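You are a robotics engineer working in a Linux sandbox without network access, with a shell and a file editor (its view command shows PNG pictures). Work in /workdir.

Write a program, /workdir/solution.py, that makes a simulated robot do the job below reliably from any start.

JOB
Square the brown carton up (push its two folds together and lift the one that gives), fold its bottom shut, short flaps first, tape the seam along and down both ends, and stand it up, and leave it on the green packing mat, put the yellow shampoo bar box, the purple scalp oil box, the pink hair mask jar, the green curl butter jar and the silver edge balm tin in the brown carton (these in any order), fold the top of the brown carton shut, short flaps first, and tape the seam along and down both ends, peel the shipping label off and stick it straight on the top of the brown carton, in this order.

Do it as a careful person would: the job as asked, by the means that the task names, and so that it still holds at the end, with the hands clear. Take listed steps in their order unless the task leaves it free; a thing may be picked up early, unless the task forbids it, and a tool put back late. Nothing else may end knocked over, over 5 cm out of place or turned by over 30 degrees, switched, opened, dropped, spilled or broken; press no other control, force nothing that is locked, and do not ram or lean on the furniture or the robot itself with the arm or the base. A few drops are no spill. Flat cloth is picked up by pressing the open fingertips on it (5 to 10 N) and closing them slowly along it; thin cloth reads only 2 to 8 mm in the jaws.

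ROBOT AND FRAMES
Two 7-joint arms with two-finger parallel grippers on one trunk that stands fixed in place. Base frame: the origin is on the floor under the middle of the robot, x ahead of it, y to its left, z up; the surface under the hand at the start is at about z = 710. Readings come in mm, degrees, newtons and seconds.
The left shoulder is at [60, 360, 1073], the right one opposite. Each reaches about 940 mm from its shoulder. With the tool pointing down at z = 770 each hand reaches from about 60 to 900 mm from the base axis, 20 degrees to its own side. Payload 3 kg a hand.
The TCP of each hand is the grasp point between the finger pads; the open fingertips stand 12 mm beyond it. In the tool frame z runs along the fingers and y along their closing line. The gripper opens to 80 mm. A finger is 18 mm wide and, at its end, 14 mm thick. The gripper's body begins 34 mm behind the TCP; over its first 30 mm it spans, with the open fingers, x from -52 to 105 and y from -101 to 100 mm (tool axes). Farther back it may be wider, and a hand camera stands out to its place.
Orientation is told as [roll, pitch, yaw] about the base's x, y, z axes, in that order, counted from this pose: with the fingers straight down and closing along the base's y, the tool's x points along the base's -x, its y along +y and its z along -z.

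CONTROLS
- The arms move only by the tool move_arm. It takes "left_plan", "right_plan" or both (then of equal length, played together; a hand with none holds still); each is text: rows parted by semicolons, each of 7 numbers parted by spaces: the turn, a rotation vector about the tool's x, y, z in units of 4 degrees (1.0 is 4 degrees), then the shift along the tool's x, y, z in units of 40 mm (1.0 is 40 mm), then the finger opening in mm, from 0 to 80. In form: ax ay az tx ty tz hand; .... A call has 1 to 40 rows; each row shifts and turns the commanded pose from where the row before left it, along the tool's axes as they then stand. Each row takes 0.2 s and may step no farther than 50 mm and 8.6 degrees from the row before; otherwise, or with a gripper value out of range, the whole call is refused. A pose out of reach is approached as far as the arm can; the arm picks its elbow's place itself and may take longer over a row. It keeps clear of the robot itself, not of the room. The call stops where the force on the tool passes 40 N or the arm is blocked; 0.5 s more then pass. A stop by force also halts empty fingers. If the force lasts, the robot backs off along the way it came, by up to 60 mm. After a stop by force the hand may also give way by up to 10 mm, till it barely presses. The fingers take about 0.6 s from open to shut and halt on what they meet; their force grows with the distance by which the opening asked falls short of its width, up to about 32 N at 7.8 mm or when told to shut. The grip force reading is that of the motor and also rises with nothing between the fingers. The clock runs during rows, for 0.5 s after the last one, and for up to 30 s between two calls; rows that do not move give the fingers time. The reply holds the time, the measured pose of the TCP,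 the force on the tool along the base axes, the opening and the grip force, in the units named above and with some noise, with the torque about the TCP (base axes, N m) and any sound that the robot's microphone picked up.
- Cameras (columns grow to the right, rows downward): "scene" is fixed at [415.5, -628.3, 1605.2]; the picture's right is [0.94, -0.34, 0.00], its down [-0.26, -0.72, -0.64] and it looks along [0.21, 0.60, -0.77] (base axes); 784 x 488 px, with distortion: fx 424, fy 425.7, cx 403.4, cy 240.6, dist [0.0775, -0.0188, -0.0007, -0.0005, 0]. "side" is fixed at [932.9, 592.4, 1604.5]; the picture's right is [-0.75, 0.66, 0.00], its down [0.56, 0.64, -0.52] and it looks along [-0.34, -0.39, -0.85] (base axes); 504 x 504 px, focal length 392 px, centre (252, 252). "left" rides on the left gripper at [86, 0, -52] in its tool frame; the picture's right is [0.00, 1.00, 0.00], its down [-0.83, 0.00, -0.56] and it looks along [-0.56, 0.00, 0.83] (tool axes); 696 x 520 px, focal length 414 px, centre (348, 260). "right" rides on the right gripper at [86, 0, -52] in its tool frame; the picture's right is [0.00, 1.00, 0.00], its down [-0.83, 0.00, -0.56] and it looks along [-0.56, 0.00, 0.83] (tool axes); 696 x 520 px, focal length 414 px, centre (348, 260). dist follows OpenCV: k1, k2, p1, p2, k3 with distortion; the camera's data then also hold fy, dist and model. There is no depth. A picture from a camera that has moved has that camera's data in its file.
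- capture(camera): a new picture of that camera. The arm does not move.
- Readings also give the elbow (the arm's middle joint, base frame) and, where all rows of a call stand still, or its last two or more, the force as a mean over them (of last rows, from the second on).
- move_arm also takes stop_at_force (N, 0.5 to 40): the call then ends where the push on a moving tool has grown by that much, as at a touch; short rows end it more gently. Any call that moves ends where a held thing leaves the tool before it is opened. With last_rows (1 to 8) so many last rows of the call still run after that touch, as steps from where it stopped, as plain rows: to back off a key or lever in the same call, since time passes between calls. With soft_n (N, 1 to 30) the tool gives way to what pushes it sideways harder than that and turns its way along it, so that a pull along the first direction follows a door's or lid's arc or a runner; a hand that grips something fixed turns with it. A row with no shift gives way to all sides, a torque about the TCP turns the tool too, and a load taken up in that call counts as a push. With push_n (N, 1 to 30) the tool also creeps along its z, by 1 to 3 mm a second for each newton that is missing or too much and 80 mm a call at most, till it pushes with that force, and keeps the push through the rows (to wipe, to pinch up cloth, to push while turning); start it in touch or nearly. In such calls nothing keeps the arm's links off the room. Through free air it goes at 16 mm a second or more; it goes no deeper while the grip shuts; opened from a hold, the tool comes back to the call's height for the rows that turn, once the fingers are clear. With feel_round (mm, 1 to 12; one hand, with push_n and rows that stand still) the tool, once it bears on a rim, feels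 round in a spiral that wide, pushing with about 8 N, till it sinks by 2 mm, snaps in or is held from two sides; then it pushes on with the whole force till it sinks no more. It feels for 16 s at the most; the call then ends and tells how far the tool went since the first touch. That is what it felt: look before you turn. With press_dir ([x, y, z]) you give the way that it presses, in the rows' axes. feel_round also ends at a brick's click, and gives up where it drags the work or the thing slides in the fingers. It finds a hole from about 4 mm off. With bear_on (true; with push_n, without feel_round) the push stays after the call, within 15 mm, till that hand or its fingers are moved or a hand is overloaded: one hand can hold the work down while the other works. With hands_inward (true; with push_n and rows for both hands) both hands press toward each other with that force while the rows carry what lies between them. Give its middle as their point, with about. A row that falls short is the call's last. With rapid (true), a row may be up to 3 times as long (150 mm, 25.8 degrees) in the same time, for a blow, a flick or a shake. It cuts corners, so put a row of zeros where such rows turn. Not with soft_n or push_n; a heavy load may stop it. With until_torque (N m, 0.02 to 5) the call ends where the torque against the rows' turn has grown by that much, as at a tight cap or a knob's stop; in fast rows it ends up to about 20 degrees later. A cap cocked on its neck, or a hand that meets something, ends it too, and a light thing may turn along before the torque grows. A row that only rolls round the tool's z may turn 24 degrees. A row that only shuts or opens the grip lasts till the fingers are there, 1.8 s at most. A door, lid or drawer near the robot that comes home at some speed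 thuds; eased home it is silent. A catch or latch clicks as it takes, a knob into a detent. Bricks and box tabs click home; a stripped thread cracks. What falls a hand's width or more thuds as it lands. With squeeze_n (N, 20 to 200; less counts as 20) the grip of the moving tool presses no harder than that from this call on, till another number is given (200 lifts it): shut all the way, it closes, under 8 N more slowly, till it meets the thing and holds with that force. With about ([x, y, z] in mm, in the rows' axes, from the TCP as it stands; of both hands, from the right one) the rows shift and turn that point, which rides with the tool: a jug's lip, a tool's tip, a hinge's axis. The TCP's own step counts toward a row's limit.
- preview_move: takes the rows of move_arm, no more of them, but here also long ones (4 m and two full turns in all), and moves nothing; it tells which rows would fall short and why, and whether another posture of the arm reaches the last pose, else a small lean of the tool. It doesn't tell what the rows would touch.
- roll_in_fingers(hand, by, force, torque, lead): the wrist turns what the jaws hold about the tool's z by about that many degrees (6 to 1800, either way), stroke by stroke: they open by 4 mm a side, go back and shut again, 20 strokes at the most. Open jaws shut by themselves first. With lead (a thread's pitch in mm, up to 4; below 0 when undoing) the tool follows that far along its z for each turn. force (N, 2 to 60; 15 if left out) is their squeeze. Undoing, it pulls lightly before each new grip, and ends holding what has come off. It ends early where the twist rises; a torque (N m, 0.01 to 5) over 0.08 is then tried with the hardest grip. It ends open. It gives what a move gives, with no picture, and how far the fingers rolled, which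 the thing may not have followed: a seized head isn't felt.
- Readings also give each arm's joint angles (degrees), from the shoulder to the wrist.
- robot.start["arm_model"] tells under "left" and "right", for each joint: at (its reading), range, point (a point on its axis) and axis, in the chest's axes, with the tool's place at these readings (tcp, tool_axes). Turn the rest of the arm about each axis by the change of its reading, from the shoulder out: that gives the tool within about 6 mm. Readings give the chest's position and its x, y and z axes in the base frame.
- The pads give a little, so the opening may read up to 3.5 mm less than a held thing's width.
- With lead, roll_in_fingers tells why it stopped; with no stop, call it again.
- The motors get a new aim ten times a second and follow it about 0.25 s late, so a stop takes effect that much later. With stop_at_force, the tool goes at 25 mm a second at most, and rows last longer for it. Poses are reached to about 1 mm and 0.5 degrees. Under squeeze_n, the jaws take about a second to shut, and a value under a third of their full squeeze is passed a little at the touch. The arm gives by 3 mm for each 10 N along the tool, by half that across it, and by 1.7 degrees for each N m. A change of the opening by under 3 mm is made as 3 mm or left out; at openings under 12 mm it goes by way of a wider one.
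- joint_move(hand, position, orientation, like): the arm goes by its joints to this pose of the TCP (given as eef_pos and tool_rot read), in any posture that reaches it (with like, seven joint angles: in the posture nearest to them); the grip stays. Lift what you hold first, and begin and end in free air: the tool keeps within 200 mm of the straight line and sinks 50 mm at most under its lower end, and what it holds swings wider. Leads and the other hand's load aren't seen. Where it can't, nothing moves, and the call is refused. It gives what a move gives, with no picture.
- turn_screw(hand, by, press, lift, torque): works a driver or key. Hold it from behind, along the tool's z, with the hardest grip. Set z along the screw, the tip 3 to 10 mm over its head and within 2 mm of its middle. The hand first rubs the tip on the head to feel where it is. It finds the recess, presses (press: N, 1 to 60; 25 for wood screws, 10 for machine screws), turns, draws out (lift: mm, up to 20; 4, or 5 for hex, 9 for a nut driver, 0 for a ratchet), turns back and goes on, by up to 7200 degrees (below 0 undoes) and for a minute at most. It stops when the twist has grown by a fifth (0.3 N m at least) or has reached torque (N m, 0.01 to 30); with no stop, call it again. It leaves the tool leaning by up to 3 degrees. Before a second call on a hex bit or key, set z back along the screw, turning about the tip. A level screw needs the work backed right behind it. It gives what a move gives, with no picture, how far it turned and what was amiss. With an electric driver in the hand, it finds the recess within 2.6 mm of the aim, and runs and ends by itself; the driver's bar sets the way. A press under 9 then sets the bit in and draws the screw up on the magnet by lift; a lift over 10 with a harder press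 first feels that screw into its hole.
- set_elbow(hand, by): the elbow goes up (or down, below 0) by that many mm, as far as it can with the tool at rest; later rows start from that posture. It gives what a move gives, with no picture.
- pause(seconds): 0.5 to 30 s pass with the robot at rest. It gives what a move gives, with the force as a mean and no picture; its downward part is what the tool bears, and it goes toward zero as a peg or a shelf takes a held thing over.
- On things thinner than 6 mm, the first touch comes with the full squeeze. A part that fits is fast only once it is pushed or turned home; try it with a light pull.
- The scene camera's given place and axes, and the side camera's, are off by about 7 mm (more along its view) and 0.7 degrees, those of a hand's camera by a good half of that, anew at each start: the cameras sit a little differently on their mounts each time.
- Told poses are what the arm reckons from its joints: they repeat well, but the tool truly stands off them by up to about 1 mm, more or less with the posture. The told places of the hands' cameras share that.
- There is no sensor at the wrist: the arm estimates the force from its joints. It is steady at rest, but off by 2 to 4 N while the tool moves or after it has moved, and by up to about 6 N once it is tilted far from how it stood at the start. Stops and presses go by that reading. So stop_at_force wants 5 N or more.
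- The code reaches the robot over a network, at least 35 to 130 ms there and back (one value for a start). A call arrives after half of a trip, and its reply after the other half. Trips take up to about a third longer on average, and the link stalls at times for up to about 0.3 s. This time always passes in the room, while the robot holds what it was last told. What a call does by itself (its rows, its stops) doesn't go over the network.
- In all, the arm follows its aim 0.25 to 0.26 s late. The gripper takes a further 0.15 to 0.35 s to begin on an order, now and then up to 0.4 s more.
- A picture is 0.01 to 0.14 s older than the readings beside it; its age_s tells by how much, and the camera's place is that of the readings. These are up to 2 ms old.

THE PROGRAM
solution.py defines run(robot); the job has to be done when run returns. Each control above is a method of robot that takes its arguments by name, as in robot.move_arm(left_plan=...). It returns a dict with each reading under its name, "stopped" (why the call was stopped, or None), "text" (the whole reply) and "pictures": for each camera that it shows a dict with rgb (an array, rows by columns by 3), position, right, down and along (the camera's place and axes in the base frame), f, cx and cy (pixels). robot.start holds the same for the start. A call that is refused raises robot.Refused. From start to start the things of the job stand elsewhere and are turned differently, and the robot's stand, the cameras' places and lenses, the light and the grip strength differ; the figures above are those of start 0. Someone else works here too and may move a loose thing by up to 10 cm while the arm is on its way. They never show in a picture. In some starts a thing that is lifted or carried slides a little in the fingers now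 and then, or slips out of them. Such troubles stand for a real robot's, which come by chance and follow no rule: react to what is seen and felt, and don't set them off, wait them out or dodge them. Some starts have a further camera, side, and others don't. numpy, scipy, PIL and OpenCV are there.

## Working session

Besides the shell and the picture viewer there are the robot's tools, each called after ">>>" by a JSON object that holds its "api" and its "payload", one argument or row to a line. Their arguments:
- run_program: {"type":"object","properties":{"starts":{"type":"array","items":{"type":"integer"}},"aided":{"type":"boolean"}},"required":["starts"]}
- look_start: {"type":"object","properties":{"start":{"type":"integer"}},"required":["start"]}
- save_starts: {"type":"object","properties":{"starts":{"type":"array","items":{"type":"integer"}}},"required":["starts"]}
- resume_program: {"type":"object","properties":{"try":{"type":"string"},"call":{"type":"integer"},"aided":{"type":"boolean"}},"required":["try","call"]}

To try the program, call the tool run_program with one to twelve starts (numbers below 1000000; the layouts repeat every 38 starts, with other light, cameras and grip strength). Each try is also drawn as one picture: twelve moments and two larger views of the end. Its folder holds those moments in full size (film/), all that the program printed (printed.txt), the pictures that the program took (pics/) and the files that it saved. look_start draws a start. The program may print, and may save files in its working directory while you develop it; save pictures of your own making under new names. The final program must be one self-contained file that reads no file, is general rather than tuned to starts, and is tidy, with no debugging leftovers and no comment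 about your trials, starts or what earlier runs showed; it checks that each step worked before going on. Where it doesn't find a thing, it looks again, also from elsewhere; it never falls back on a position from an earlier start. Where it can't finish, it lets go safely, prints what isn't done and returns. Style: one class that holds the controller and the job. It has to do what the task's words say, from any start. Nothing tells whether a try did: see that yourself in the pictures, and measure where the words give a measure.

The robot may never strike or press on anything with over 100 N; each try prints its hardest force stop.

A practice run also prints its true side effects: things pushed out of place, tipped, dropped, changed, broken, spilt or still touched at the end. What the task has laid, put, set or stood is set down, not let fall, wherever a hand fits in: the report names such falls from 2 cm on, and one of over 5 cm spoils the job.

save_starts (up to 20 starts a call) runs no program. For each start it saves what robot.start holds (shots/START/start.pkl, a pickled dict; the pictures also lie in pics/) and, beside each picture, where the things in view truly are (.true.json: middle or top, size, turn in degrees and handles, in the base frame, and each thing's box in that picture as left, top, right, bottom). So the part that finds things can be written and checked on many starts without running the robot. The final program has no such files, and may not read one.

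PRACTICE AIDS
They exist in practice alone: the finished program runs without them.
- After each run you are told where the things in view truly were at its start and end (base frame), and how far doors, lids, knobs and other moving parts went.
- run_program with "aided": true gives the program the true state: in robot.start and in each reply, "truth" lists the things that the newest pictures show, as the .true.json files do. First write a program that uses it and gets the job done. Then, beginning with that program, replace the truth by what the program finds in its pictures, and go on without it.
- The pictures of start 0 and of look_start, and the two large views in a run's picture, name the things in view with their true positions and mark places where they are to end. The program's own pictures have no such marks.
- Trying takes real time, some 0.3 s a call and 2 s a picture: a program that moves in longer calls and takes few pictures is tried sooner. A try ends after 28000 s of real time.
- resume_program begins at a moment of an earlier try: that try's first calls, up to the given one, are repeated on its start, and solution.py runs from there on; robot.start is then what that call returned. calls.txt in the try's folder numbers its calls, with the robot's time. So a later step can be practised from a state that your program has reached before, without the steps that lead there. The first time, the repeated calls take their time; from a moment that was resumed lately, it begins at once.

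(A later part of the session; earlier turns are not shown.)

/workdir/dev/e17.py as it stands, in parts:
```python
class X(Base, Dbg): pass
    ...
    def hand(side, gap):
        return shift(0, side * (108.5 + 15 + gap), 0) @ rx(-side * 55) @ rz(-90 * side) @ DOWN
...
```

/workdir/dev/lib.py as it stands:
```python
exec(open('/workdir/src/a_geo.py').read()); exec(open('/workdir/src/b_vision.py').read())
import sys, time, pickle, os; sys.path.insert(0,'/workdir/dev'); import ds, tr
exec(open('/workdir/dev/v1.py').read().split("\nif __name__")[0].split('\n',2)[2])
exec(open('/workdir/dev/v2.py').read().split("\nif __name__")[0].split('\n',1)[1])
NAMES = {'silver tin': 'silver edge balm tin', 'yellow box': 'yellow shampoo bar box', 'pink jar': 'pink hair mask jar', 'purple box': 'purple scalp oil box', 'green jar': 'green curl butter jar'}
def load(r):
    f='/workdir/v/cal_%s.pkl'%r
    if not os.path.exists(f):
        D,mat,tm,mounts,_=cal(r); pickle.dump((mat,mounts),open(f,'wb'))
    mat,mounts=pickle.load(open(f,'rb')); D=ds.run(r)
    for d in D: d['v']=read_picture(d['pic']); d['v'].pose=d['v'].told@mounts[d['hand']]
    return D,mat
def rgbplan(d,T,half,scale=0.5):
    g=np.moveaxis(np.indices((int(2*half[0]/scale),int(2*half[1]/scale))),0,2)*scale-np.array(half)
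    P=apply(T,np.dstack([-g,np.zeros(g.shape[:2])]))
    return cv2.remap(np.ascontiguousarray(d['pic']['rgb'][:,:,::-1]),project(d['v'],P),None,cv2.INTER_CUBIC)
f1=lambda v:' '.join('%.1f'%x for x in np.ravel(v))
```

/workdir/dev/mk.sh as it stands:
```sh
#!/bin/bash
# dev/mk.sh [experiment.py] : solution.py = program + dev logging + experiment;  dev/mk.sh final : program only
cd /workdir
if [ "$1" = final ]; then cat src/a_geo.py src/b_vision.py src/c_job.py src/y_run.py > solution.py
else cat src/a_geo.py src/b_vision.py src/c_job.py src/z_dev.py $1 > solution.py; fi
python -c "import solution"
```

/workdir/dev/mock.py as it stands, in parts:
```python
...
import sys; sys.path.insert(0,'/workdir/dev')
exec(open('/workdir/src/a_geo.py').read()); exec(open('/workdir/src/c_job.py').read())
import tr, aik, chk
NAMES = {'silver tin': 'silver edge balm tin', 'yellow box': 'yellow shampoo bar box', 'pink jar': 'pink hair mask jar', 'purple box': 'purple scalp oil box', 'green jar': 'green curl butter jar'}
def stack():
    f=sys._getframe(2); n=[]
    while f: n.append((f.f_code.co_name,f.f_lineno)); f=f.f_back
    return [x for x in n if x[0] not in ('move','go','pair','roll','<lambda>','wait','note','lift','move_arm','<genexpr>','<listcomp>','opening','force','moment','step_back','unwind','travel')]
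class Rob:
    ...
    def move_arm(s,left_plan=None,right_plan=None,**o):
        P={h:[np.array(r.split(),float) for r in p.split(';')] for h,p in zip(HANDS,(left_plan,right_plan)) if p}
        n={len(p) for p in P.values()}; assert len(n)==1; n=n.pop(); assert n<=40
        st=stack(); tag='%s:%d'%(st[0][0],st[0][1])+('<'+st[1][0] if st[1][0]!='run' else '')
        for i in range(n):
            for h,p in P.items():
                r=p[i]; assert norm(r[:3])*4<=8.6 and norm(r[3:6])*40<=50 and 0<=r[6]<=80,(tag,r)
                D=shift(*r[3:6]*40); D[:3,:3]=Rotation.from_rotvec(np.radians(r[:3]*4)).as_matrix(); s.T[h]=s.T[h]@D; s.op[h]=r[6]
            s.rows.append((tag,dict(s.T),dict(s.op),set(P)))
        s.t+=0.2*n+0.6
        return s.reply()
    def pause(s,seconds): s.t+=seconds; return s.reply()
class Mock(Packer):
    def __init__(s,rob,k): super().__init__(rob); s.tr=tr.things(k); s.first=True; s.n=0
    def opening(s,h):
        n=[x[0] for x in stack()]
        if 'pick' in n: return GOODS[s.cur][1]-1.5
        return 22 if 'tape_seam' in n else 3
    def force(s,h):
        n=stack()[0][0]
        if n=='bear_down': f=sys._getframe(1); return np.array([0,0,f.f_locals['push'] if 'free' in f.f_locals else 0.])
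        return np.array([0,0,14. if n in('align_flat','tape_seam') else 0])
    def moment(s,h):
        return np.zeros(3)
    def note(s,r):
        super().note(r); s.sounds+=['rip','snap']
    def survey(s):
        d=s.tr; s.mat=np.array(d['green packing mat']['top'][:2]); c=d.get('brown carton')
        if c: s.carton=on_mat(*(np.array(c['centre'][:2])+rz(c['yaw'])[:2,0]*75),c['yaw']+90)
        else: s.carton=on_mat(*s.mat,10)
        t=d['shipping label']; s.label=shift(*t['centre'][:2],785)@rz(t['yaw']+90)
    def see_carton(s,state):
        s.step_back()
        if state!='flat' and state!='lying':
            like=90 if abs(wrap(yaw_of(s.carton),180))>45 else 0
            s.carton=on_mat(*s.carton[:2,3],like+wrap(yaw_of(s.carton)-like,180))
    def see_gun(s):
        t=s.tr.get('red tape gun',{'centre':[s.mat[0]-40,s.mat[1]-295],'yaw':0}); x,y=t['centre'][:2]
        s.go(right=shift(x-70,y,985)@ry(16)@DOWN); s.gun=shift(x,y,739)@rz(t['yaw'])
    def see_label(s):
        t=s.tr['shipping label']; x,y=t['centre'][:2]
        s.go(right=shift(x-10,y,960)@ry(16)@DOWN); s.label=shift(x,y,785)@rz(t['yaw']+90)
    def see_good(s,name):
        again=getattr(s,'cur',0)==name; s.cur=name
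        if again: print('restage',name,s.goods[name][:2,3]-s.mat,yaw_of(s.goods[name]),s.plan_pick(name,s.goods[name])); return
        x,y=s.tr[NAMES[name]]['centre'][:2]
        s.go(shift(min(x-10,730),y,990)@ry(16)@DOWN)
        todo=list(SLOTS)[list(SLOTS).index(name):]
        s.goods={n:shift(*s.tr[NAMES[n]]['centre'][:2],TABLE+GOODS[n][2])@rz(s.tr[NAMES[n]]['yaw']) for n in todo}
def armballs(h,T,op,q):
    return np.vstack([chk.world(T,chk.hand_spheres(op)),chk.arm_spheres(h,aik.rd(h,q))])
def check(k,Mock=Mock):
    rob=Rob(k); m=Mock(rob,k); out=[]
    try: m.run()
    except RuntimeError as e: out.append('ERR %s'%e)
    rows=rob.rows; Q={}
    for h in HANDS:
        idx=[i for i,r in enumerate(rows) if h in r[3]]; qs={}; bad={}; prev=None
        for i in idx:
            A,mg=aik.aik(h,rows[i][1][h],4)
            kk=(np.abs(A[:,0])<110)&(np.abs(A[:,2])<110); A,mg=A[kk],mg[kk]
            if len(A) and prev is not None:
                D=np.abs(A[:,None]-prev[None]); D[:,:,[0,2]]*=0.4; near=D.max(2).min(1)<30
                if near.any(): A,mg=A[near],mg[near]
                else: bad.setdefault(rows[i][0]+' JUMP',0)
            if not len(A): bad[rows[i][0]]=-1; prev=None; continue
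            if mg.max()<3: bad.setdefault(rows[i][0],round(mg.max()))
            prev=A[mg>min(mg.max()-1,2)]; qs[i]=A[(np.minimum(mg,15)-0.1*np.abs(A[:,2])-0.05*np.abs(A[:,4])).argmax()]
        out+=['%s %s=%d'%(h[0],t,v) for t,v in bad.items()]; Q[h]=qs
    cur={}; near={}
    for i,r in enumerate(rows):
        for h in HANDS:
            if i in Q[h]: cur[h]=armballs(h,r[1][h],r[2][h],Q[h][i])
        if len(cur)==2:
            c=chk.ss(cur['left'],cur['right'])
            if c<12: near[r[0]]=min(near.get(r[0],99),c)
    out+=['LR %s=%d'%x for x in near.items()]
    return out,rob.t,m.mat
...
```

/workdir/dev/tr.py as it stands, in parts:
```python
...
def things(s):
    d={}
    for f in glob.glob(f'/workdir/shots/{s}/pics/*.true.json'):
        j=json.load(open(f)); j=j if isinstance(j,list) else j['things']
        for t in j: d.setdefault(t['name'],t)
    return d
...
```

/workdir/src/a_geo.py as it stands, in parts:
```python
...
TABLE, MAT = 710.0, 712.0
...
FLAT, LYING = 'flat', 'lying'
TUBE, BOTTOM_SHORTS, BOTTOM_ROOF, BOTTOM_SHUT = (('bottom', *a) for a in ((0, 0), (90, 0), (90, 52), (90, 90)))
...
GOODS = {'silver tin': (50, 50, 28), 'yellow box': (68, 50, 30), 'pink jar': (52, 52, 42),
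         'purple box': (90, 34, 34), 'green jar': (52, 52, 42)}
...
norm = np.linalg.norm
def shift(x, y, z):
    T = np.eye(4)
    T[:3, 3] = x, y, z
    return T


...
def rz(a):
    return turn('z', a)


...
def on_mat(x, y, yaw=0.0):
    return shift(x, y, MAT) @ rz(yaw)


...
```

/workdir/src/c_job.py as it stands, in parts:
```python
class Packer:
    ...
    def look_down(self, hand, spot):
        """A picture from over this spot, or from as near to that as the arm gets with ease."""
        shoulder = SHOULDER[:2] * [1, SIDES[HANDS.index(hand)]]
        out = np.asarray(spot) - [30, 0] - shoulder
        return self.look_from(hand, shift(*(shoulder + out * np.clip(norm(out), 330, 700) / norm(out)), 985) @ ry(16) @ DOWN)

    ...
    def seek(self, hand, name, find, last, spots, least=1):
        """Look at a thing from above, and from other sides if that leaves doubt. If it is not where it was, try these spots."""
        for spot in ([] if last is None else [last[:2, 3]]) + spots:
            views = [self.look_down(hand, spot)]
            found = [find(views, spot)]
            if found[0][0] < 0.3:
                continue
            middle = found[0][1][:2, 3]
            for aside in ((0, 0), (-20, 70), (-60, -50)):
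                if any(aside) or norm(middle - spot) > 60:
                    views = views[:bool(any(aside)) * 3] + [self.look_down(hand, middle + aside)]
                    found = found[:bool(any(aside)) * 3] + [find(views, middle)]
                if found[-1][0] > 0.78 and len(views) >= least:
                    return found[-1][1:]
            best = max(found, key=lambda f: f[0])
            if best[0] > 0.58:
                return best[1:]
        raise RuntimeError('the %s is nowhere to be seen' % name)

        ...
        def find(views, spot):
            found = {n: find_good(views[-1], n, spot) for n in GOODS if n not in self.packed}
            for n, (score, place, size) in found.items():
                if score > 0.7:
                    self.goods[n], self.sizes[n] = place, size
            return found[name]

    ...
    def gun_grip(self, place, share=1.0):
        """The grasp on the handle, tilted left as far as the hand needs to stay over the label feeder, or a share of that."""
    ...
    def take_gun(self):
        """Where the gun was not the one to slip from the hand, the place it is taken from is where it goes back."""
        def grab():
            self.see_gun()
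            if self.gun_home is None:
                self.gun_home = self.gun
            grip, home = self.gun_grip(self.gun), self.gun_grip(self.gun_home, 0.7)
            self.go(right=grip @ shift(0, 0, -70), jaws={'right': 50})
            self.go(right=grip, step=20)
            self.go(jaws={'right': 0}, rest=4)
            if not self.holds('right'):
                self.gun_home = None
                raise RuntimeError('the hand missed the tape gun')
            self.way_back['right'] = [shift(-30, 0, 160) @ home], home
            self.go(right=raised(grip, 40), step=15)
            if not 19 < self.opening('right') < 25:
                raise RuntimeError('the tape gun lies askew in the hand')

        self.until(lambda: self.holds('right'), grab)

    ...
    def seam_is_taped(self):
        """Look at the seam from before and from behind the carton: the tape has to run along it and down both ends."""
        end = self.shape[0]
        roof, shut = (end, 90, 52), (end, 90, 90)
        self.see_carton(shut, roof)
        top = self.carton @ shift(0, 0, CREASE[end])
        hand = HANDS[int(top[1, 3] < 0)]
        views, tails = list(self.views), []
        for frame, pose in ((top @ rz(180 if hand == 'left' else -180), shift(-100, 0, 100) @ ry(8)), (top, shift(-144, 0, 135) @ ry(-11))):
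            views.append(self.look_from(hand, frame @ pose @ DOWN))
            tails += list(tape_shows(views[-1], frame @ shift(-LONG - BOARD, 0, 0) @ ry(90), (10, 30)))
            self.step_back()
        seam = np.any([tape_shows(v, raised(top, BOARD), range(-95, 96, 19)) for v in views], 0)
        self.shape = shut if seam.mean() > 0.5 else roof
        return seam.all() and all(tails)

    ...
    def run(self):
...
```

```bash
cd /workdir && python - <<'E'
p='/workdir/src/c_job.py'; s=open(p).read()
def sub(a,b):
    global s
    assert s.count(a)==1,a
    s=s.replace(a,b)
sub('''            if self.gun_home is None:
                self.gun_home = self.gun
            grip, home = self.gun_grip(self.gun), self.gun_grip(self.gun_home, 0.7)
''','''            grip = self.gun_grip(self.gun)
''')
sub('''                self.gun_home = None
                raise RuntimeError('the hand missed the tape gun')
''','''                raise RuntimeError('the hand missed the tape gun')
            if self.gun_home is None:
                self.gun_home = self.gun
            home = self.gun_grip(self.gun_home, 0.7)
''')
sub('''"""Where the gun was not the one to slip from the hand, the place it is taken from is where it goes back."""''','''"""The place that it is first taken from is its home, to which it goes back even if it slips from the hand."""''')
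sub("top @ rz(180 if hand == 'left' else -180)","top @ rz(180)")
i=s.index("            middle = found[0][1][:2, 3]"); j=s.index("            best = max(found")
s=s[:i]+'''            middle = found[0][1][:2, 3]
            if norm(middle - spot) > 60:
                views, found = [], []
            for aside in ((0, 0), (-20, 70), (-60, -50))[len(views):]:
                if len(views) >= least and found[-1][0] > 0.78:
                    break
                views.append(self.look_down(hand, middle + aside))
                found.append(find(views, middle))
'''+s[j:]
sub("best = max(found, key=lambda f: f[0])","best = max(found[least - 1:], key=lambda f: f[0])")
open(p,'w').write(s)

p='/workdir/dev/mock.py'; s=open(p).read()
s=s.replace("exec(open('/workdir/src/c_job.py').read())","exec(open('/workdir/src/b_vision.py').read()); exec(open('/workdir/src/c_job.py').read())")
s=s.replace("'step_back','unwind','travel')","'step_back','unwind','travel','look_from','look_down','holds','until')")
i=s.index("class Mock(Packer)"); j=s.index("def armballs")
s=s[:i]+'''class Mock(Packer):
    def __init__(s,rob,k):
        super().__init__(rob); s.tr=d=tr.things(k); G=globals(); mat=np.array(d['green packing mat']['top'][:2]); c=d.get('brown carton')
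        C=on_mat(*(np.array(c['centre'][:2])+rz(c['yaw'])[:2,0]*75),c['yaw']+90) if c else on_mat(*mat,10); s.next=None; s.moved={}
        t=d['shipping label']; L=shift(*t['centre'][:2],785)@rz(t['yaw']+90); t=d.get('red tape gun',{'centre':[mat[0]-40,mat[1]-295],'yaw':0}); Gn=shift(*t['centre'][:2],739)@rz(t['yaw'])
        def good(v,n,m,*a):
            t=d[NAMES[n]]; T=s.moved.get(n,shift(*t['centre'][:2],TABLE+GOODS[n][2])@rz(t['yaw'])); return float(norm(T[:2,3]-m)<300),T,GOODS[n]
        G.update(find_mat=lambda v:mat,find_flat=lambda v,m:(1.3,C),find_gun=lambda v,m:(1,Gn),find_label=lambda v,m:(1,L),find_good=good,flat_marks=lambda v,T:0,
                 fit_carton=lambda v,m,sh,st:(0.01+0.01*(s.next is not None and sh!=s.next),st[0],0),flutes=lambda *a:1,tape_shows=lambda v,f,p:np.ones(len(p),bool),fit_label=lambda v,T:(np.ones(4),T))
    def picture(s,h): return None
    def tune_cameras(s,v): pass
    def align_flat(s): s.next=FLAT; super().align_flat()
    def square_up(s): super().square_up(); s.next=LYING
    def stand_bottom_up(s): super().stand_bottom_up(); s.next=TUBE
    def set_nearer(s,n,*a): super().set_nearer(n,*a); s.moved[n]=s.goods[n]
    def pick(s,n): s.cur=n; return super().pick(n)
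    def draw_clear(s): raise
    def opening(s,h):
        n=[x[0] for x in stack()]
        if s.jaws[h]>0: return s.jaws[h]
        if 'load' in n: return GOODS[s.cur][1]-1.5
        return 22 if 'tape_seam' in n else 3
    def force(s,h):
        n=stack()[0][0]
        if n=='bear_down': f=sys._getframe(1); return np.array([0,0,f.f_locals['push'] if 'free' in f.f_locals else 0.])
        return np.array([0,0,14. if n in('align_flat','tape_seam') else 0])
    def note(s,r):
        super().note(r); s.sounds+=['rip','snap']
'''+s[j:]
s=s.replace("    try: m.run()\n","    try:\n        import io,contextlib\n        with contextlib.redirect_stdout(io.StringIO()): m.run()\n").replace("+('<'+st[1][0] if st[1][0]!='run' else '')","+('<'+st[1][0] if st[0][0] in('see_carton','seek','put_down','swivel','pinch_longs','bear_down','set_down') else '')")
open(p,'w').write(s)
E
time (python dev/mock.py $(seq 0 2 37) > v/a.txt & python dev/mock.py $(seq 1 2 37) > v/b.txt; wait); cat v/a.txt v/b.txt | cut -c1-200
```

```text
t 675.3999999999995
LR fold_longs:493 19 x: 0(5) 2(5) 4(5) 6(5) 8(5) 10(5) 12(5) 14(5)
LR fold_longs:503 19 x: 0(5) 2(5) 4(5) 6(5) 8(5) 10(5) 12(5) 14(5)
LR bear_down:99<tape_seam 6(10)
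t 689.1999999999996
LR fold_longs:493 19 x: 1(5) 3(5) 5(5) 7(5) 9(5) 11(5) 13(5) 15(5)
LR fold_longs:503 19 x: 1(5) 3(5) 5(5) 7(5) 9(5) 11(5) 13(5) 15(5)
real	1m12.473s
user	2m22.941s
sys	0m0.195s
```

```bash
cd /workdir && dev/mk.sh
```

```text
(no output)
```

>>> {"api": "run_program", "payload": {
  "starts": [2,3,5,9,12,21,27,30],
  "aided": true
}}

```text
start 2: the program ran to its end; ended at 992 s after 515 calls; force stops 1, the hardest at 40 N; side effects: none; picture: runs/073_start2/film.png
truly, at the start (base frame, mm): brown carton middle [637.0, 166.0, 714.0], turned -97.0 degrees; green packing mat top [610.0, 105.0, 712.0], turned -90.0 degrees; yellow shampoo bar box middle [767.0, 472.0, 725.0], turned 104.0 degrees; brown carton inside top [593.0, 172.0, 790.0], turned -97.0 degrees; purple scalp oil box middle [629.0, 429.0, 727.0], turned -55.0 degrees; pink hair mask jar middle [377.0, 135.0, 731.0], turned -26.0 degrees; green curl butter jar middle [537.0, 554.0, 731.0], turned 9.0 degrees; silver edge balm tin middle [344.0, 316.0, 724.0], turned -122.0 degrees; shipping label middle [611.0, -358.0, 785.0], turned -96.0 degrees; brown carton back bottom flap middle [530.0, 29.0, 723.0], turned to 0.0 degrees (shut 90.0, open 0.0); brown carton back wall middle [618.0, 17.0, 723.0], turned to 178.0 degrees (shut 90.0, open 0.0); red tape gun middle [555.0, -192.0, 739.0], turned -3.0 degrees; brown carton back top flap middle [706.0, 6.0, 723.0], turned to 0.0 degrees (shut 90.0, open 0.0); brown carton front bottom flap middle [549.0, 177.0, 714.0], turned to 0.0 degrees (shut 90.0, open 0.0); brown carton left bottom flap middle [557.0, 207.0, 720.0], turned to 0.0 degrees (shut 90.0, open 0.0); brown carton left wall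 middle [641.0, 196.0, 720.0], turned to 2.0 degrees (shut 90.0, open 0.0)
truly, at the end (base frame, mm): brown carton middle [607.0, -37.0, 764.0], turned -179.0 degrees; green packing mat top [610.0, 105.0, 712.0], turned -90.0 degrees; yellow shampoo bar box middle [537.0, 48.0, 734.0], turned -90.0 degrees; brown carton inside top [606.0, 40.0, 720.0], turned -179.0 degrees; purple scalp oil box middle [615.0, 48.0, 774.0], turned 87.0 degrees; pink hair mask jar middle [609.0, 47.0, 736.0], turned 66.0 degrees; green curl butter jar middle [544.0, 47.0, 770.0], turned 99.0 degrees; silver edge balm tin middle [671.0, 49.0, 733.0], turned -30.0 degrees; shipping label middle [607.0, 9.0, 817.0], turned -89.0 degrees; brown carton front top flap middle [606.0, 2.0, 815.0], turned to 90.3 degrees (shut 90.0, open 0.0); red tape gun middle [556.0, -191.0, 739.0], turned -2.0 degrees; brown carton back top flap middle [604.0, 79.0, 815.0], turned to 90.2 degrees (shut 90.0, open 0.0); brown carton back wall middle [604.0, 117.0, 764.0], turned to 90.7 degrees (shut 90.0, open 0.0); brown carton right top flap middle [537.0, 40.0, 811.0], turned to 90.0 degrees (shut 90.0, open 0.0); label feeder middle [637.0, -361.0, 747.0], turned -96.0 degrees; brown carton left top flap middle [674.0, 41.0, 811.0], turned to 90.0 degrees (shut 90.0, open 0.0)
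truly, parts that move: brown carton back bottom flap turns from 90 (shut) to 0 (open) degrees: 0 at the start, -0.8 to 90.6 on the way, 90 at the end; brown carton back wall turns from 90 (shut) to 0 (open) degrees: 178 at the start, 45 to 178 on the way, 90.7 at the end; brown carton back top flap turns from 90 (shut) to 0 (open) degrees: 0 at the start, -34.2 to 90.3 on the way, 90.2 at the end; brown carton front bottom flap turns from 90 (shut) to 0 (open) degrees: 0 at the start, -1.3 to 90.5 on the way, 90 at the end; brown carton left bottom flap turns from 90 (shut) to 0 (open) degrees: 0 at the start, 0 to 147.2 on the way, 89.7 at the end; brown carton left wall turns from 90 (shut) to 0 (open) degrees: 2 at the start, 2 to 135 on the way, 89.3 at the end; brown carton right bottom flap turns from 90 (shut) to 0 (open) degrees: -0 at the start, -0 to 159.7 on the way, 89.9 at the end; brown carton right wall turns from 90 (shut) to 0 (open) degrees: 2 at the start, 2 to 135 on the way, 89.3 at the end
421  (stopped in row 4 (left hand): the held thing left the tool; the commande ('pick', 1385)
476 the hand missed the pink jar ('pick', 1383)
504  (stopped in row 5 (left hand): the held thing left the tool; the commande ('pick', 1385)
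804 undone tape_seam
The carton is packed, taped and labelled.

start 3: the program ran to its end; ended at 834 s after 415 calls; force stops 1, the hardest at 40 N; side effects: none; picture: runs/073_start3/film.png
truly, at the start (base frame, mm): brown carton middle [625.0, 136.0, 714.0], turned -84.0 degrees; green packing mat top [610.0, 105.0, 712.0], turned -90.0 degrees; yellow shampoo bar box middle [650.0, 475.0, 725.0], turned 120.0 degrees; brown carton inside top [580.0, 131.0, 790.0], turned -84.0 degrees; purple scalp oil box middle [739.0, 345.0, 728.0], turned 96.0 degrees; pink hair mask jar middle [489.0, 379.0, 731.0], turned -72.0 degrees; green curl butter jar middle [755.0, 495.0, 731.0], turned -111.0 degrees; silver edge balm tin middle [624.0, 353.0, 724.0], turned -87.0 degrees; shipping label middle [552.0, -367.0, 785.0], turned -92.0 degrees; brown carton back bottom flap middle [552.0, -23.0, 723.0], turned to 0.0 degrees (shut 90.0, open 0.0); brown carton right bottom flap middle [559.0, -53.0, 716.0], turned to -0.0 degrees (shut 90.0, open 0.0); brown carton front bottom flap middle [536.0, 126.0, 714.0], turned to 0.0 degrees (shut 90.0, open 0.0); brown carton back wall middle [641.0, -14.0, 723.0], turned to 178.0 degrees (shut 90.0, open 0.0); brown carton left bottom flap middle [537.0, 156.0, 720.0], turned to 0.0 degrees (shut 90.0, open 0.0); brown carton left wall middle [621.0, 165.0, 720.0], turned to 2.0 degrees (shut 90.0, open 0.0); red tape gun middle [615.0, -194.0, 739.0], turned -8.0 degrees
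truly, at the end (base frame, mm): brown carton middle [602.0, -41.0, 764.0], turned -175.0 degrees; green packing mat top [610.0, 105.0, 712.0], turned -90.0 degrees; yellow shampoo bar box middle [524.0, 37.0, 734.0], turned -85.0 degrees; brown carton inside top [596.0, 35.0, 720.0], turned -175.0 degrees; purple scalp oil box middle [597.0, 43.0, 774.0], turned -85.0 degrees; pink hair mask jar middle [595.0, 45.0, 737.0], turned 23.0 degrees; green curl butter jar middle [530.0, 37.0, 770.0], turned -15.0 degrees; silver edge balm tin middle [654.0, 45.0, 733.0], turned -25.0 degrees; shipping label middle [595.0, 7.0, 817.0], turned -85.0 degrees; brown carton front top flap middle [599.0, -3.0, 815.0], turned to 90.3 degrees (shut 90.0, open 0.0); brown carton back top flap middle [587.0, 73.0, 815.0], turned to 90.2 degrees (shut 90.0, open 0.0); red tape gun middle [621.0, -203.0, 739.0], turned -9.0 degrees; brown carton back wall middle [584.0, 111.0, 764.0], turned to 92.4 degrees (shut 90.0, open 0.0); brown carton right top flap middle [524.0, 31.0, 811.0], turned to 90.0 degrees (shut 90.0, open 0.0); label feeder middle [578.0, -367.0, 747.0], turned -91.0 degrees; brown carton left top flap middle [662.0, 39.0, 811.0], turned to 90.0 degrees (shut 90.0, open 0.0)
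truly, parts that move: brown carton back bottom flap turns from 90 (shut) to 0 (open) degrees: 0 at the start, -2.4 to 90.3 on the way, 90 at the end; brown carton right bottom flap turns from 90 (shut) to 0 (open) degrees: -0 at the start, -0 to 147.1 on the way, 89.7 at the end; brown carton front bottom flap turns from 90 (shut) to 0 (open) degrees: 0 at the start, -0.1 to 90.3 on the way, 90 at the end; brown carton back wall turns from 90 (shut) to 0 (open) degrees: 178 at the start, 45 to 178 on the way, 92.4 at the end; brown carton left bottom flap turns from 90 (shut) to 0 (open) degrees: 0 at the start, 0 to 156.7 on the way, 89.7 at the end; brown carton left wall turns from 90 (shut) to 0 (open) degrees: 2 at the start, 2 to 135 on the way, 87.6 at the end; brown carton right wall turns from 90 (shut) to 0 (open) degrees: 2 at the start, 2 to 135 on the way, 87.6 at the end; brown carton right top flap turns from 90 (shut) to 0 (open) degrees: -0 at the start, -143.2 to 104.9 on the way, 90 at the end
464  (stopped in row 3 (left hand): the force on the tool passed its limit at  ('pick', 1380)
The carton is packed, taped and labelled.

start 5: the program ran to its end; ended at 796 s after 409 calls; force stops 0; side effects: none; picture: runs/073_start5/film.png
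truly, at the start (base frame, mm): green packing mat top [660.0, 55.0, 712.0], turned -90.0 degrees; yellow shampoo bar box middle [673.0, 339.0, 725.0], turned 61.0 degrees; brown carton inside top [555.0, 133.0, 791.0], turned -147.0 degrees; purple scalp oil box middle [375.0, 311.0, 727.0], turned -103.0 degrees; pink hair mask jar middle [554.0, 406.0, 731.0], turned -117.0 degrees; green curl butter jar middle [680.0, 501.0, 731.0], turned 107.0 degrees; silver edge balm tin middle [779.0, 321.0, 724.0], turned 168.0 degrees; shipping label middle [718.0, -403.0, 785.0], turned -78.0 degrees; brown carton back top flap middle [503.0, -60.0, 723.0], turned to 0.0 degrees (shut 90.0, open 0.0); brown carton back wall middle [454.0, 14.0, 723.0], turned to 178.0 degrees (shut 90.0, open 0.0); brown carton right top flap middle [475.0, -74.0, 716.0], turned to -0.0 degrees (shut 90.0, open 0.0); brown carton right wall middle [429.0, -3.0, 716.0], turned to 2.0 degrees (shut 90.0, open 0.0); brown carton left bottom flap middle [559.0, 184.0, 720.0], turned to 0.0 degrees (shut 90.0, open 0.0); brown carton front bottom flap middle [531.0, 170.0, 714.0], turned to 0.0 degrees (shut 90.0, open 0.0); brown carton back bottom flap middle [406.0, 88.0, 723.0], turned to 0.0 degrees (shut 90.0, open 0.0); brown carton right bottom flap middle [383.0, 69.0, 716.0], turned to -0.0 degrees (shut 90.0, open 0.0)
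truly, at the end (base frame, mm): brown carton middle [650.0, -89.0, 764.0], turned -176.0 degrees; green packing mat top [660.0, 55.0, 712.0], turned -90.0 degrees; yellow shampoo bar box middle [577.0, -9.0, 734.0], turned 95.0 degrees; brown carton inside top [645.0, -13.0, 720.0], turned -176.0 degrees; purple scalp oil box middle [650.0, 6.0, 774.0], turned -85.0 degrees; pink hair mask jar middle [648.0, -6.0, 736.0], turned -23.0 degrees; green curl butter jar middle [583.0, -8.0, 770.0], turned -160.0 degrees; silver edge balm tin middle [708.0, 0.0, 733.0], turned -98.0 degrees; shipping label middle [635.0, -42.0, 817.0], turned -87.0 degrees; brown carton front top flap middle [647.0, -51.0, 815.0], turned to 90.3 degrees (shut 90.0, open 0.0); brown carton back top flap middle [640.0, 26.0, 815.0], turned to 90.2 degrees (shut 90.0, open 0.0); brown carton back wall middle [637.0, 64.0, 764.0], turned to 91.0 degrees (shut 90.0, open 0.0); red tape gun middle [703.0, -248.0, 739.0], turned 0.0 degrees; brown carton right top flap middle [575.0, -17.0, 811.0], turned to 90.0 degrees (shut 90.0, open 0.0); brown carton left top flap middle [712.0, -8.0, 811.0], turned to 90.0 degrees (shut 90.0, open 0.0); label feeder middle [744.0, -397.0, 747.0], turned -78.0 degrees
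truly, parts that move: brown carton back top flap turns from 90 (shut) to 0 (open) degrees: 0 at the start, -33.6 to 90.3 on the way, 90.2 at the end; brown carton back wall turns from 90 (shut) to 0 (open) degrees: 178 at the start, 45 to 178 on the way, 91 at the end; brown carton right top flap turns from 90 (shut) to 0 (open) degrees: -0 at the start, -140.4 to 104.4 on the way, 90 at the end; brown carton right wall turns from 90 (shut) to 0 (open) degrees: 2 at the start, 2 to 135 on the way, 89 at the end; brown carton left bottom flap turns from 90 (shut) to 0 (open) degrees: 0 at the start, 0 to 148.8 on the way, 89.7 at the end; brown carton front bottom flap turns from 90 (shut) to 0 (open) degrees: 0 at the start, -1.3 to 90.3 on the way, 90 at the end; brown carton back bottom flap turns from 90 (shut) to 0 (open) degrees: 0 at the start, -1.8 to 90.4 on the way, 90 at the end; brown carton right bottom flap turns from 90 (shut) to 0 (open) degrees: -0 at the start, -0 to 154.4 on the way, 89.7 at the end
The carton is packed, taped and labelled.

start 9: the program ran to its end; ended at 794 s after 402 calls; force stops 0; side effects: none; picture: runs/073_start9/film.png
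truly, at the start (base frame, mm): brown carton middle [685.0, 154.0, 714.0], turned -89.0 degrees; green packing mat top [660.0, 105.0, 712.0], turned -90.0 degrees; yellow shampoo bar box middle [664.0, 420.0, 725.0], turned 1.0 degrees; brown carton inside top [640.0, 154.0, 790.0], turned -89.0 degrees; purple scalp oil box middle [673.0, 570.0, 727.0], turned -162.0 degrees; pink hair mask jar middle [572.0, 389.0, 731.0], turned -102.0 degrees; green curl butter jar middle [380.0, 273.0, 731.0], turned 79.0 degrees; silver edge balm tin middle [894.0, 503.0, 724.0], turned 83.0 degrees; shipping label middle [618.0, -364.0, 785.0], turned -90.0 degrees; brown carton back wall middle [687.0, 4.0, 723.0], turned to 178.0 degrees (shut 90.0, open 0.0); brown carton back bottom flap middle [598.0, 3.0, 723.0], turned to 0.0 degrees (shut 90.0, open 0.0); brown carton back top flap middle [776.0, 5.0, 723.0], turned to 0.0 degrees (shut 90.0, open 0.0); red tape gun middle [777.0, -197.0, 739.0], turned -3.0 degrees; brown carton front bottom flap middle [596.0, 153.0, 714.0], turned to 0.0 degrees (shut 90.0, open 0.0); brown carton left wall middle [684.0, 184.0, 720.0], turned to 2.0 degrees (shut 90.0, open 0.0); brown carton front top flap middle [774.0, 155.0, 714.0], turned to 0.0 degrees (shut 90.0, open 0.0)
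truly, at the end (base frame, mm): brown carton middle [646.0, -47.0, 764.0], turned -179.0 degrees; green packing mat top [660.0, 105.0, 712.0], turned -90.0 degrees; yellow shampoo bar box middle [576.0, 36.0, 734.0], turned 92.0 degrees; brown carton inside top [644.0, 30.0, 720.0], turned -179.0 degrees; purple scalp oil box middle [650.0, 39.0, 774.0], turned -92.0 degrees; pink hair mask jar middle [645.0, 39.0, 736.0], turned -8.0 degrees; green curl butter jar middle [581.0, 37.0, 770.0], turned 171.0 degrees; silver edge balm tin middle [706.0, 46.0, 733.0], turned -36.0 degrees; shipping label middle [640.0, 0.0, 817.0], turned -88.0 degrees; brown carton front top flap middle [645.0, -9.0, 815.0], turned to 90.3 degrees (shut 90.0, open 0.0); brown carton back top flap middle [637.0, 68.0, 815.0], turned to 90.2 degrees (shut 90.0, open 0.0); brown carton back wall middle [636.0, 107.0, 764.0], turned to 92.5 degrees (shut 90.0, open 0.0); brown carton right top flap middle [572.0, 30.0, 811.0], turned to 90.0 degrees (shut 90.0, open 0.0); label feeder middle [644.0, -364.0, 747.0], turned -90.0 degrees; brown carton left top flap middle [709.0, 30.0, 811.0], turned to 90.0 degrees (shut 90.0, open 0.0); red tape gun middle [780.0, -207.0, 739.0], turned -2.0 degrees
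truly, parts that move: brown carton back wall turns from 90 (shut) to 0 (open) degrees: 178 at the start, 45 to 178 on the way, 92.5 at the end; brown carton back bottom flap turns from 90 (shut) to 0 (open) degrees: 0 at the start, -2 to 90.4 on the way, 90 at the end; brown carton back top flap turns from 90 (shut) to 0 (open) degrees: 0 at the start, -33.8 to 90.3 on the way, 90.2 at the end; brown carton front bottom flap turns from 90 (shut) to 0 (open) degrees: 0 at the start, -1.3 to 90.3 on the way, 90 at the end; brown carton left wall turns from 90 (shut) to 0 (open) degrees: 2 at the start, 2 to 135 on the way, 87.5 at the end; brown carton front top flap turns from 90 (shut) to 0 (open) degrees: 0 at the start, -33.9 to 90.6 on the way, 90.3 at the end; brown carton left bottom flap turns from 90 (shut) to 0 (open) degrees: 0 at the start, 0 to 151.4 on the way, 89.7 at the end; brown carton right bottom flap turns from 90 (shut) to 0 (open) degrees: -0 at the start, -0 to 156.4 on the way, 89.7 at the end
The carton is packed, taped and labelled.

start 12: the program ran to its end; ended at 763 s after 386 calls; force stops 0; side effects: none; picture: runs/073_start12/film.png
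truly, at the start (base frame, mm): green packing mat top [610.0, 5.0, 712.0], turned -90.0 degrees; yellow shampoo bar box middle [598.0, 275.0, 725.0], turned 0.0 degrees; brown carton inside top [533.0, 48.0, 790.0], turned -149.0 degrees; purple scalp oil box middle [824.0, 301.0, 727.0], turned -111.0 degrees; pink hair mask jar middle [724.0, 407.0, 731.0], turned 0.0 degrees; green curl butter jar middle [489.0, 456.0, 731.0], turned 120.0 degrees; silver edge balm tin middle [341.0, 174.0, 724.0], turned -152.0 degrees; shipping label middle [594.0, -446.0, 785.0], turned -98.0 degrees; brown carton back top flap middle [473.0, -143.0, 723.0], turned to 0.0 degrees (shut 90.0, open 0.0); brown carton back wall middle [427.0, -67.0, 723.0], turned to 178.0 degrees (shut 90.0, open 0.0); brown carton right top flap middle [445.0, -155.0, 716.0], turned to -0.0 degrees (shut 90.0, open 0.0); brown carton front top flap middle [601.0, -66.0, 714.0], turned to 0.0 degrees (shut 90.0, open 0.0); brown carton right wall middle [401.0, -83.0, 716.0], turned to 2.0 degrees (shut 90.0, open 0.0); brown carton left top flap middle [625.0, -47.0, 720.0], turned to 0.0 degrees (shut 90.0, open 0.0); brown carton left wall middle [581.0, 26.0, 720.0], turned to 2.0 degrees (shut 90.0, open 0.0); brown carton back bottom flap middle [381.0, 9.0, 723.0], turned to 0.0 degrees (shut 90.0, open 0.0)
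truly, at the end (base frame, mm): brown carton middle [599.0, -142.0, 764.0], turned -175.0 degrees; green packing mat top [610.0, 5.0, 712.0], turned -90.0 degrees; yellow shampoo bar box middle [522.0, -62.0, 734.0], turned 95.0 degrees; brown carton inside top [592.0, -65.0, 720.0], turned -175.0 degrees; purple scalp oil box middle [596.0, -59.0, 774.0], turned -85.0 degrees; pink hair mask jar middle [593.0, -55.0, 736.0], turned 95.0 degrees; green curl butter jar middle [528.0, -62.0, 770.0], turned 30.0 degrees; silver edge balm tin middle [654.0, -52.0, 733.0], turned -57.0 degrees; shipping label middle [594.0, -446.0, 785.0], turned -98.0 degrees; brown carton back top flap middle [579.0, 16.0, 853.0], turned to -8.1 degrees (shut 90.0, open 0.0); brown carton front top flap middle [596.0, -112.0, 839.0], turned to 50.8 degrees (shut 90.0, open 0.0); red tape gun middle [570.0, -303.0, 739.0], turned 2.0 degrees; brown carton back wall middle [579.0, 11.0, 764.0], turned to 92.6 degrees (shut 90.0, open 0.0); brown carton right top flap middle [520.0, -70.0, 814.0], turned to 85.0 degrees (shut 90.0, open 0.0); label feeder middle [620.0, -450.0, 747.0], turned -98.0 degrees; brown carton left top flap middle [658.0, -61.0, 812.0], turned to 88.7 degrees (shut 90.0, open 0.0)
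truly, parts that move: brown carton back top flap turns from 90 (shut) to 0 (open) degrees: 0 at the start, -33.4 to 2.4 on the way, -8.1 at the end; brown carton back wall turns from 90 (shut) to 0 (open) degrees: 178 at the start, 45 to 178 on the way, 92.6 at the end; brown carton right top flap turns from 90 (shut) to 0 (open) degrees: -0 at the start, -140.7 to 104.3 on the way, 85 at the end; brown carton front top flap turns from 90 (shut) to 0 (open) degrees: 0 at the start, -34.3 to 90.7 on the way, 50.8 at the end; brown carton right wall turns from 90 (shut) to 0 (open) degrees: 2 at the start, 2 to 135 on the way, 87.4 at the end; brown carton left top flap turns from 90 (shut) to 0 (open) degrees: 0 at the start, -141.5 to 130.2 on the way, 88.7 at the end; brown carton left wall turns from 90 (shut) to 0 (open) degrees: 2 at the start, 2 to 135 on the way, 87.4 at the end; brown carton back bottom flap turns from 90 (shut) to 0 (open) degrees: 0 at the start, -1.5 to 90.4 on the way, 90 at the end
245  (stopped in row 20 (right hand): the held thing left the tool; the comman ('put_down', 760)
530 the hand missed the green jar ('pick', 1383)
562  (stopped in row 9 (left hand): the held thing left the tool; the commande ('load', 1415)
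721  (out of reach) ('fold_longs', 1120)
727 undone fold_longs
737  (out of reach) ('fold_longs', 1120)
742 undone fold_longs
753  (out of reach) ('fold_longs', 1120)
760 undone fold_longs
Stopped, as a hand did not get where it was sent (out of reach). Not done: fold the top, tape the top, stick the label on, leave the carton on the mat.

start 21: the program ran to its end; ended at 847 s after 442 calls; force stops 3, the hardest at 40 N; side effects: none; picture: runs/073_start21/film.png
truly, at the start (base frame, mm): green packing mat top [610.0, -45.0, 712.0], turned -90.0 degrees; yellow shampoo bar box middle [631.0, 221.0, 725.0], turned 26.0 degrees; brown carton inside top [567.0, -130.0, 790.0], turned 179.0 degrees; purple scalp oil box middle [730.0, 212.0, 727.0], turned 70.0 degrees; pink hair mask jar middle [493.0, 267.0, 731.0], turned 27.0 degrees; green curl butter jar middle [720.0, 328.0, 731.0], turned -12.0 degrees; silver edge balm tin middle [366.0, 50.0, 724.0], turned -100.0 degrees; shipping label middle [622.0, -507.0, 785.0], turned -92.0 degrees; brown carton left top flap middle [595.0, -259.0, 720.0], turned to 0.0 degrees (shut 90.0, open 0.0); red tape gun middle [668.0, -351.0, 739.0], turned 0.0 degrees; brown carton left wall middle [596.0, -174.0, 720.0], turned to 2.0 degrees (shut 90.0, open 0.0); brown carton front top flap middle [565.0, -263.0, 714.0], turned to 0.0 degrees (shut 90.0, open 0.0); brown carton left bottom flap middle [597.0, -90.0, 720.0], turned to 0.0 degrees (shut 90.0, open 0.0); brown carton front bottom flap middle [567.0, -85.0, 714.0], turned to 0.0 degrees (shut 90.0, open 0.0); brown carton back top flap middle [415.0, -261.0, 723.0], turned to 0.0 degrees (shut 90.0, open 0.0); brown carton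 back wall middle [416.0, -172.0, 723.0], turned to 178.0 degrees (shut 90.0, open 0.0)
truly, at the end (base frame, mm): brown carton middle [611.0, -166.0, 764.0], turned -175.0 degrees; green packing mat top [610.0, -45.0, 712.0], turned -90.0 degrees; brown carton inside top [604.0, -89.0, 720.0], turned -175.0 degrees; pink hair mask jar middle [603.0, -83.0, 736.0], turned 122.0 degrees; green curl butter jar middle [538.0, -87.0, 770.0], turned 85.0 degrees; silver edge balm tin middle [665.0, -77.0, 733.0], turned 55.0 degrees; shipping label middle [622.0, -507.0, 785.0], turned -92.0 degrees; brown carton back top flap middle [590.0, -8.0, 853.0], turned to -8.3 degrees (shut 90.0, open 0.0); brown carton front top flap middle [608.0, -137.0, 839.0], turned to 50.6 degrees (shut 90.0, open 0.0); brown carton back wall middle [590.0, -14.0, 764.0], turned to 92.6 degrees (shut 90.0, open 0.0); brown carton right top flap middle [532.0, -95.0, 814.0], turned to 85.0 degrees (shut 90.0, open 0.0); red tape gun middle [672.0, -359.0, 739.0], turned 0.0 degrees; brown carton left top flap middle [669.0, -85.0, 812.0], turned to 88.7 degrees (shut 90.0, open 0.0); label feeder middle [648.0, -508.0, 747.0], turned -92.0 degrees; brown carton right wall middle [494.0, -99.0, 764.0], turned to 87.4 degrees (shut 90.0, open 0.0); brown carton left wall middle [707.0, -80.0, 764.0], turned to 87.4 degrees (shut 90.0, open 0.0)
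truly, parts that move: brown carton left top flap turns from 90 (shut) to 0 (open) degrees: 0 at the start, -141.9 to 129.1 on the way, 88.7 at the end; brown carton left wall turns from 90 (shut) to 0 (open) degrees: 2 at the start, 2 to 135 on the way, 87.4 at the end; brown carton front top flap turns from 90 (shut) to 0 (open) degrees: 0 at the start, -33.9 to 90.6 on the way, 50.6 at the end; brown carton left bottom flap turns from 90 (shut) to 0 (open) degrees: 0 at the start, -0.1 to 152.7 on the way, 89.7 at the end; brown carton front bottom flap turns from 90 (shut) to 0 (open) degrees: 0 at the start, -1.3 to 90.3 on the way, 90.1 at the end; brown carton back top flap turns from 90 (shut) to 0 (open) degrees: 0 at the start, -34.1 to 2.9 on the way, -8.3 at the end; brown carton back wall turns from 90 (shut) to 0 (open) degrees: 178 at the start, 45 to 178 on the way, 92.6 at the end; brown carton right top flap turns from 90 (shut) to 0 (open) degrees: -0 at the start, -142.6 to 104.6 on the way, 85 at the end
367 undone tape_seam
434  (out of reach) ('roll', 1182)
666  (stopped in row 3 (left hand): the force on the tool passed its limit at  ('pick', 1380)
810  (out of reach) ('fold_longs', 1120)
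814 undone fold_longs
825  (out of reach) ('fold_longs', 1120)
830 undone fold_longs
840  (out of reach) ('fold_longs', 1120)
845 undone fold_longs
Stopped, as a hand did not get where it was sent (out of reach). Not done: fold the top, tape the top, stick the label on, leave the carton on the mat.

start 27: the program ran to its end; ended at 863 s after 451 calls; force stops 0; side effects: none; picture: runs/073_start27/film.png
truly, at the start (base frame, mm): brown carton middle [644.0, 168.0, 714.0], turned -92.0 degrees; green packing mat top [660.0, 155.0, 712.0], turned -90.0 degrees; yellow shampoo bar box middle [501.0, 569.0, 725.0], turned 0.0 degrees; brown carton inside top [600.0, 170.0, 790.0], turned -92.0 degrees; purple scalp oil box middle [795.0, 533.0, 727.0], turned -126.0 degrees; pink hair mask jar middle [468.0, 83.0, 731.0], turned 42.0 degrees; green curl butter jar middle [440.0, 397.0, 731.0], turned 169.0 degrees; silver edge balm tin middle [681.0, 483.0, 724.0], turned 90.0 degrees; shipping label middle [592.0, -295.0, 785.0], turned -95.0 degrees; brown carton back bottom flap middle [551.0, 21.0, 723.0], turned to 0.0 degrees (shut 90.0, open 0.0); brown carton right bottom flap middle [554.0, -9.0, 716.0], turned to -0.0 degrees (shut 90.0, open 0.0); brown carton back wall middle [640.0, 19.0, 723.0], turned to 178.0 degrees (shut 90.0, open 0.0); brown carton right wall middle [639.0, -12.0, 716.0], turned to 2.0 degrees (shut 90.0, open 0.0); brown carton front bottom flap middle [556.0, 171.0, 714.0], turned to 0.0 degrees (shut 90.0, open 0.0); brown carton left bottom flap middle [561.0, 201.0, 720.0], turned to 0.0 degrees (shut 90.0, open 0.0); brown carton back top flap middle [728.0, 16.0, 723.0], turned to 0.0 degrees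 (shut 90.0, open 0.0)
truly, at the end (base frame, mm): brown carton middle [635.0, 11.0, 764.0], turned -178.0 degrees; green packing mat top [660.0, 155.0, 712.0], turned -90.0 degrees; yellow shampoo bar box middle [565.0, 93.0, 734.0], turned 93.0 degrees; brown carton inside top [632.0, 88.0, 720.0], turned -178.0 degrees; pink hair mask jar middle [634.0, 97.0, 736.0], turned 121.0 degrees; green curl butter jar middle [564.0, 94.0, 770.0], turned -97.0 degrees; silver edge balm tin middle [693.0, 98.0, 733.0], turned -177.0 degrees; shipping label middle [630.0, 57.0, 817.0], turned -87.0 degrees; brown carton front top flap middle [634.0, 49.0, 815.0], turned to 90.3 degrees (shut 90.0, open 0.0); brown carton back top flap middle [626.0, 126.0, 815.0], turned to 90.2 degrees (shut 90.0, open 0.0); brown carton back wall middle [624.0, 165.0, 764.0], turned to 91.9 degrees (shut 90.0, open 0.0); red tape gun middle [703.0, -150.0, 739.0], turned -2.0 degrees; brown carton right top flap middle [561.0, 86.0, 811.0], turned to 90.0 degrees (shut 90.0, open 0.0); label feeder middle [617.0, -298.0, 747.0], turned -95.0 degrees; brown carton left top flap middle [699.0, 90.0, 811.0], turned to 90.0 degrees (shut 90.0, open 0.0); brown carton right wall middle [523.0, 84.0, 764.0], turned to 88.1 degrees (shut 90.0, open 0.0)
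truly, parts that move: brown carton back bottom flap turns from 90 (shut) to 0 (open) degrees: 0 at the start, -2.5 to 90.4 on the way, 90 at the end; brown carton right bottom flap turns from 90 (shut) to 0 (open) degrees: -0 at the start, -0 to 152.2 on the way, 89.7 at the end; brown carton back wall turns from 90 (shut) to 0 (open) degrees: 178 at the start, 45 to 178 on the way, 91.9 at the end; brown carton right wall turns from 90 (shut) to 0 (open) degrees: 2 at the start, 2 to 135 on the way, 88.1 at the end; brown carton front bottom flap turns from 90 (shut) to 0 (open) degrees: 0 at the start, -1.2 to 90.4 on the way, 90 at the end; brown carton left bottom flap turns from 90 (shut) to 0 (open) degrees: 0 at the start, 0 to 151.5 on the way, 89.7 at the end; brown carton back top flap turns from 90 (shut) to 0 (open) degrees: 0 at the start, -34 to 90.3 on the way, 90.2 at the end; brown carton left wall turns from 90 (shut) to 0 (open) degrees: 2 at the start, 2 to 135 on the way, 88.1 at the end
190 the tape gun has shifted in the hand ('roll', 1184)
220 undone tape_seam
The carton is packed, taped and labelled.

start 30: the program ran to its end; ended at 492 s after 250 calls; force stops 0; side effects: none; picture: runs/073_start30/film.png
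truly, at the start (base frame, mm): green packing mat top [610.0, -45.0, 712.0], turned -90.0 degrees; yellow shampoo bar box middle [339.0, 102.0, 725.0], turned -129.0 degrees; brown carton inside top [609.0, -20.0, 790.0], turned -179.0 degrees; purple scalp oil box middle [648.0, 247.0, 727.0], turned -178.0 degrees; pink hair mask jar middle [487.0, 392.0, 731.0], turned 58.0 degrees; green curl butter jar middle [794.0, 310.0, 731.0], turned 179.0 degrees; silver edge balm tin middle [614.0, 395.0, 724.0], turned 41.0 degrees; shipping label middle [465.0, -497.0, 785.0], turned -76.0 degrees; brown carton left top flap middle [641.0, -149.0, 720.0], turned to 0.0 degrees (shut 90.0, open 0.0); brown carton front top flap middle [611.0, -153.0, 714.0], turned to 0.0 degrees (shut 90.0, open 0.0); brown carton left wall middle [640.0, -64.0, 720.0], turned to 2.0 degrees (shut 90.0, open 0.0); carton leaflet middle [895.0, -86.0, 843.0], turned -83.0 degrees; red tape gun middle [569.0, -335.0, 739.0], turned -1.0 degrees; brown carton left bottom flap middle [638.0, 21.0, 720.0], turned to 0.0 degrees (shut 90.0, open 0.0); brown carton back top flap middle [462.0, -156.0, 723.0], turned to 0.0 degrees (shut 90.0, open 0.0); brown carton front bottom flap middle [608.0, 25.0, 714.0], turned to 0.0 degrees (shut 90.0, open 0.0)
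truly, at the end (base frame, mm): brown carton middle [599.0, -181.0, 838.0], turned 1.0 degrees; green packing mat top [610.0, -45.0, 712.0], turned -90.0 degrees; yellow shampoo bar box middle [339.0, 102.0, 725.0], turned -129.0 degrees; brown carton inside top [598.0, -104.0, 883.0], turned 1.0 degrees; purple scalp oil box middle [648.0, 247.0, 727.0], turned -178.0 degrees; pink hair mask jar middle [487.0, 392.0, 731.0], turned 58.0 degrees; green curl butter jar middle [794.0, 310.0, 731.0], turned 179.0 degrees; silver edge balm tin middle [614.0, 395.0, 724.0], turned 41.0 degrees; shipping label middle [465.0, -497.0, 785.0], turned -76.0 degrees; brown carton front bottom flap middle [599.0, -142.0, 889.0], turned to 90.3 degrees (shut 90.0, open 0.0); brown carton back bottom flap middle [601.0, -65.0, 889.0], turned to 90.3 degrees (shut 90.0, open 0.0); brown carton back wall middle [601.0, -27.0, 838.0], turned to 91.4 degrees (shut 90.0, open 0.0); brown carton left bottom flap middle [531.0, -105.0, 885.0], turned to 90.4 degrees (shut 90.0, open 0.0); brown carton right bottom flap middle [669.0, -102.0, 885.0], turned to 90.4 degrees (shut 90.0, open 0.0); red tape gun middle [574.0, -339.0, 739.0], turned -1.0 degrees; brown carton left wall middle [493.0, -105.0, 838.0], turned to 88.6 degrees (shut 90.0, open 0.0)
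truly, parts that move: brown carton left top flap turns from 90 (shut) to 0 (open) degrees: 0 at the start, 0 to 0 on the way, 0 at the end; brown carton front top flap turns from 90 (shut) to 0 (open) degrees: 0 at the start, 0 to 1.8 on the way, 1.2 at the end; brown carton left wall turns from 90 (shut) to 0 (open) degrees: 2 at the start, 2 to 135 on the way, 88.6 at the end; brown carton left bottom flap turns from 90 (shut) to 0 (open) degrees: 0 at the start, 0 to 150.2 on the way, 90.4 at the end; brown carton back top flap turns from 90 (shut) to 0 (open) degrees: 0 at the start, -1.5 to 2.2 on the way, 2.1 at the end; brown carton front bottom flap turns from 90 (shut) to 0 (open) degrees: 0 at the start, -1.3 to 90.4 on the way, 90.3 at the end; brown carton right top flap turns from 90 (shut) to 0 (open) degrees: -0 at the start, -0.1 to -0 on the way, -0 at the end; brown carton back bottom flap turns from 90 (shut) to 0 (open) degrees: 0 at the start, -2.4 to 90.4 on the way, 90.3 at the end
231  (out of reach) ('roll', 1182)
274 undone tape_seam
339  (out of reach) ('roll', 1182)
381 undone tape_seam
448  (out of reach) ('roll', 1182)
490 undone tape_seam
Stopped, as a hand did not get where it was sent (out of reach). Not done: tape the bottom, stand the carton up, put the goods in, fold the top, tape the top, stick the label on, leave the carton on the mat.
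```

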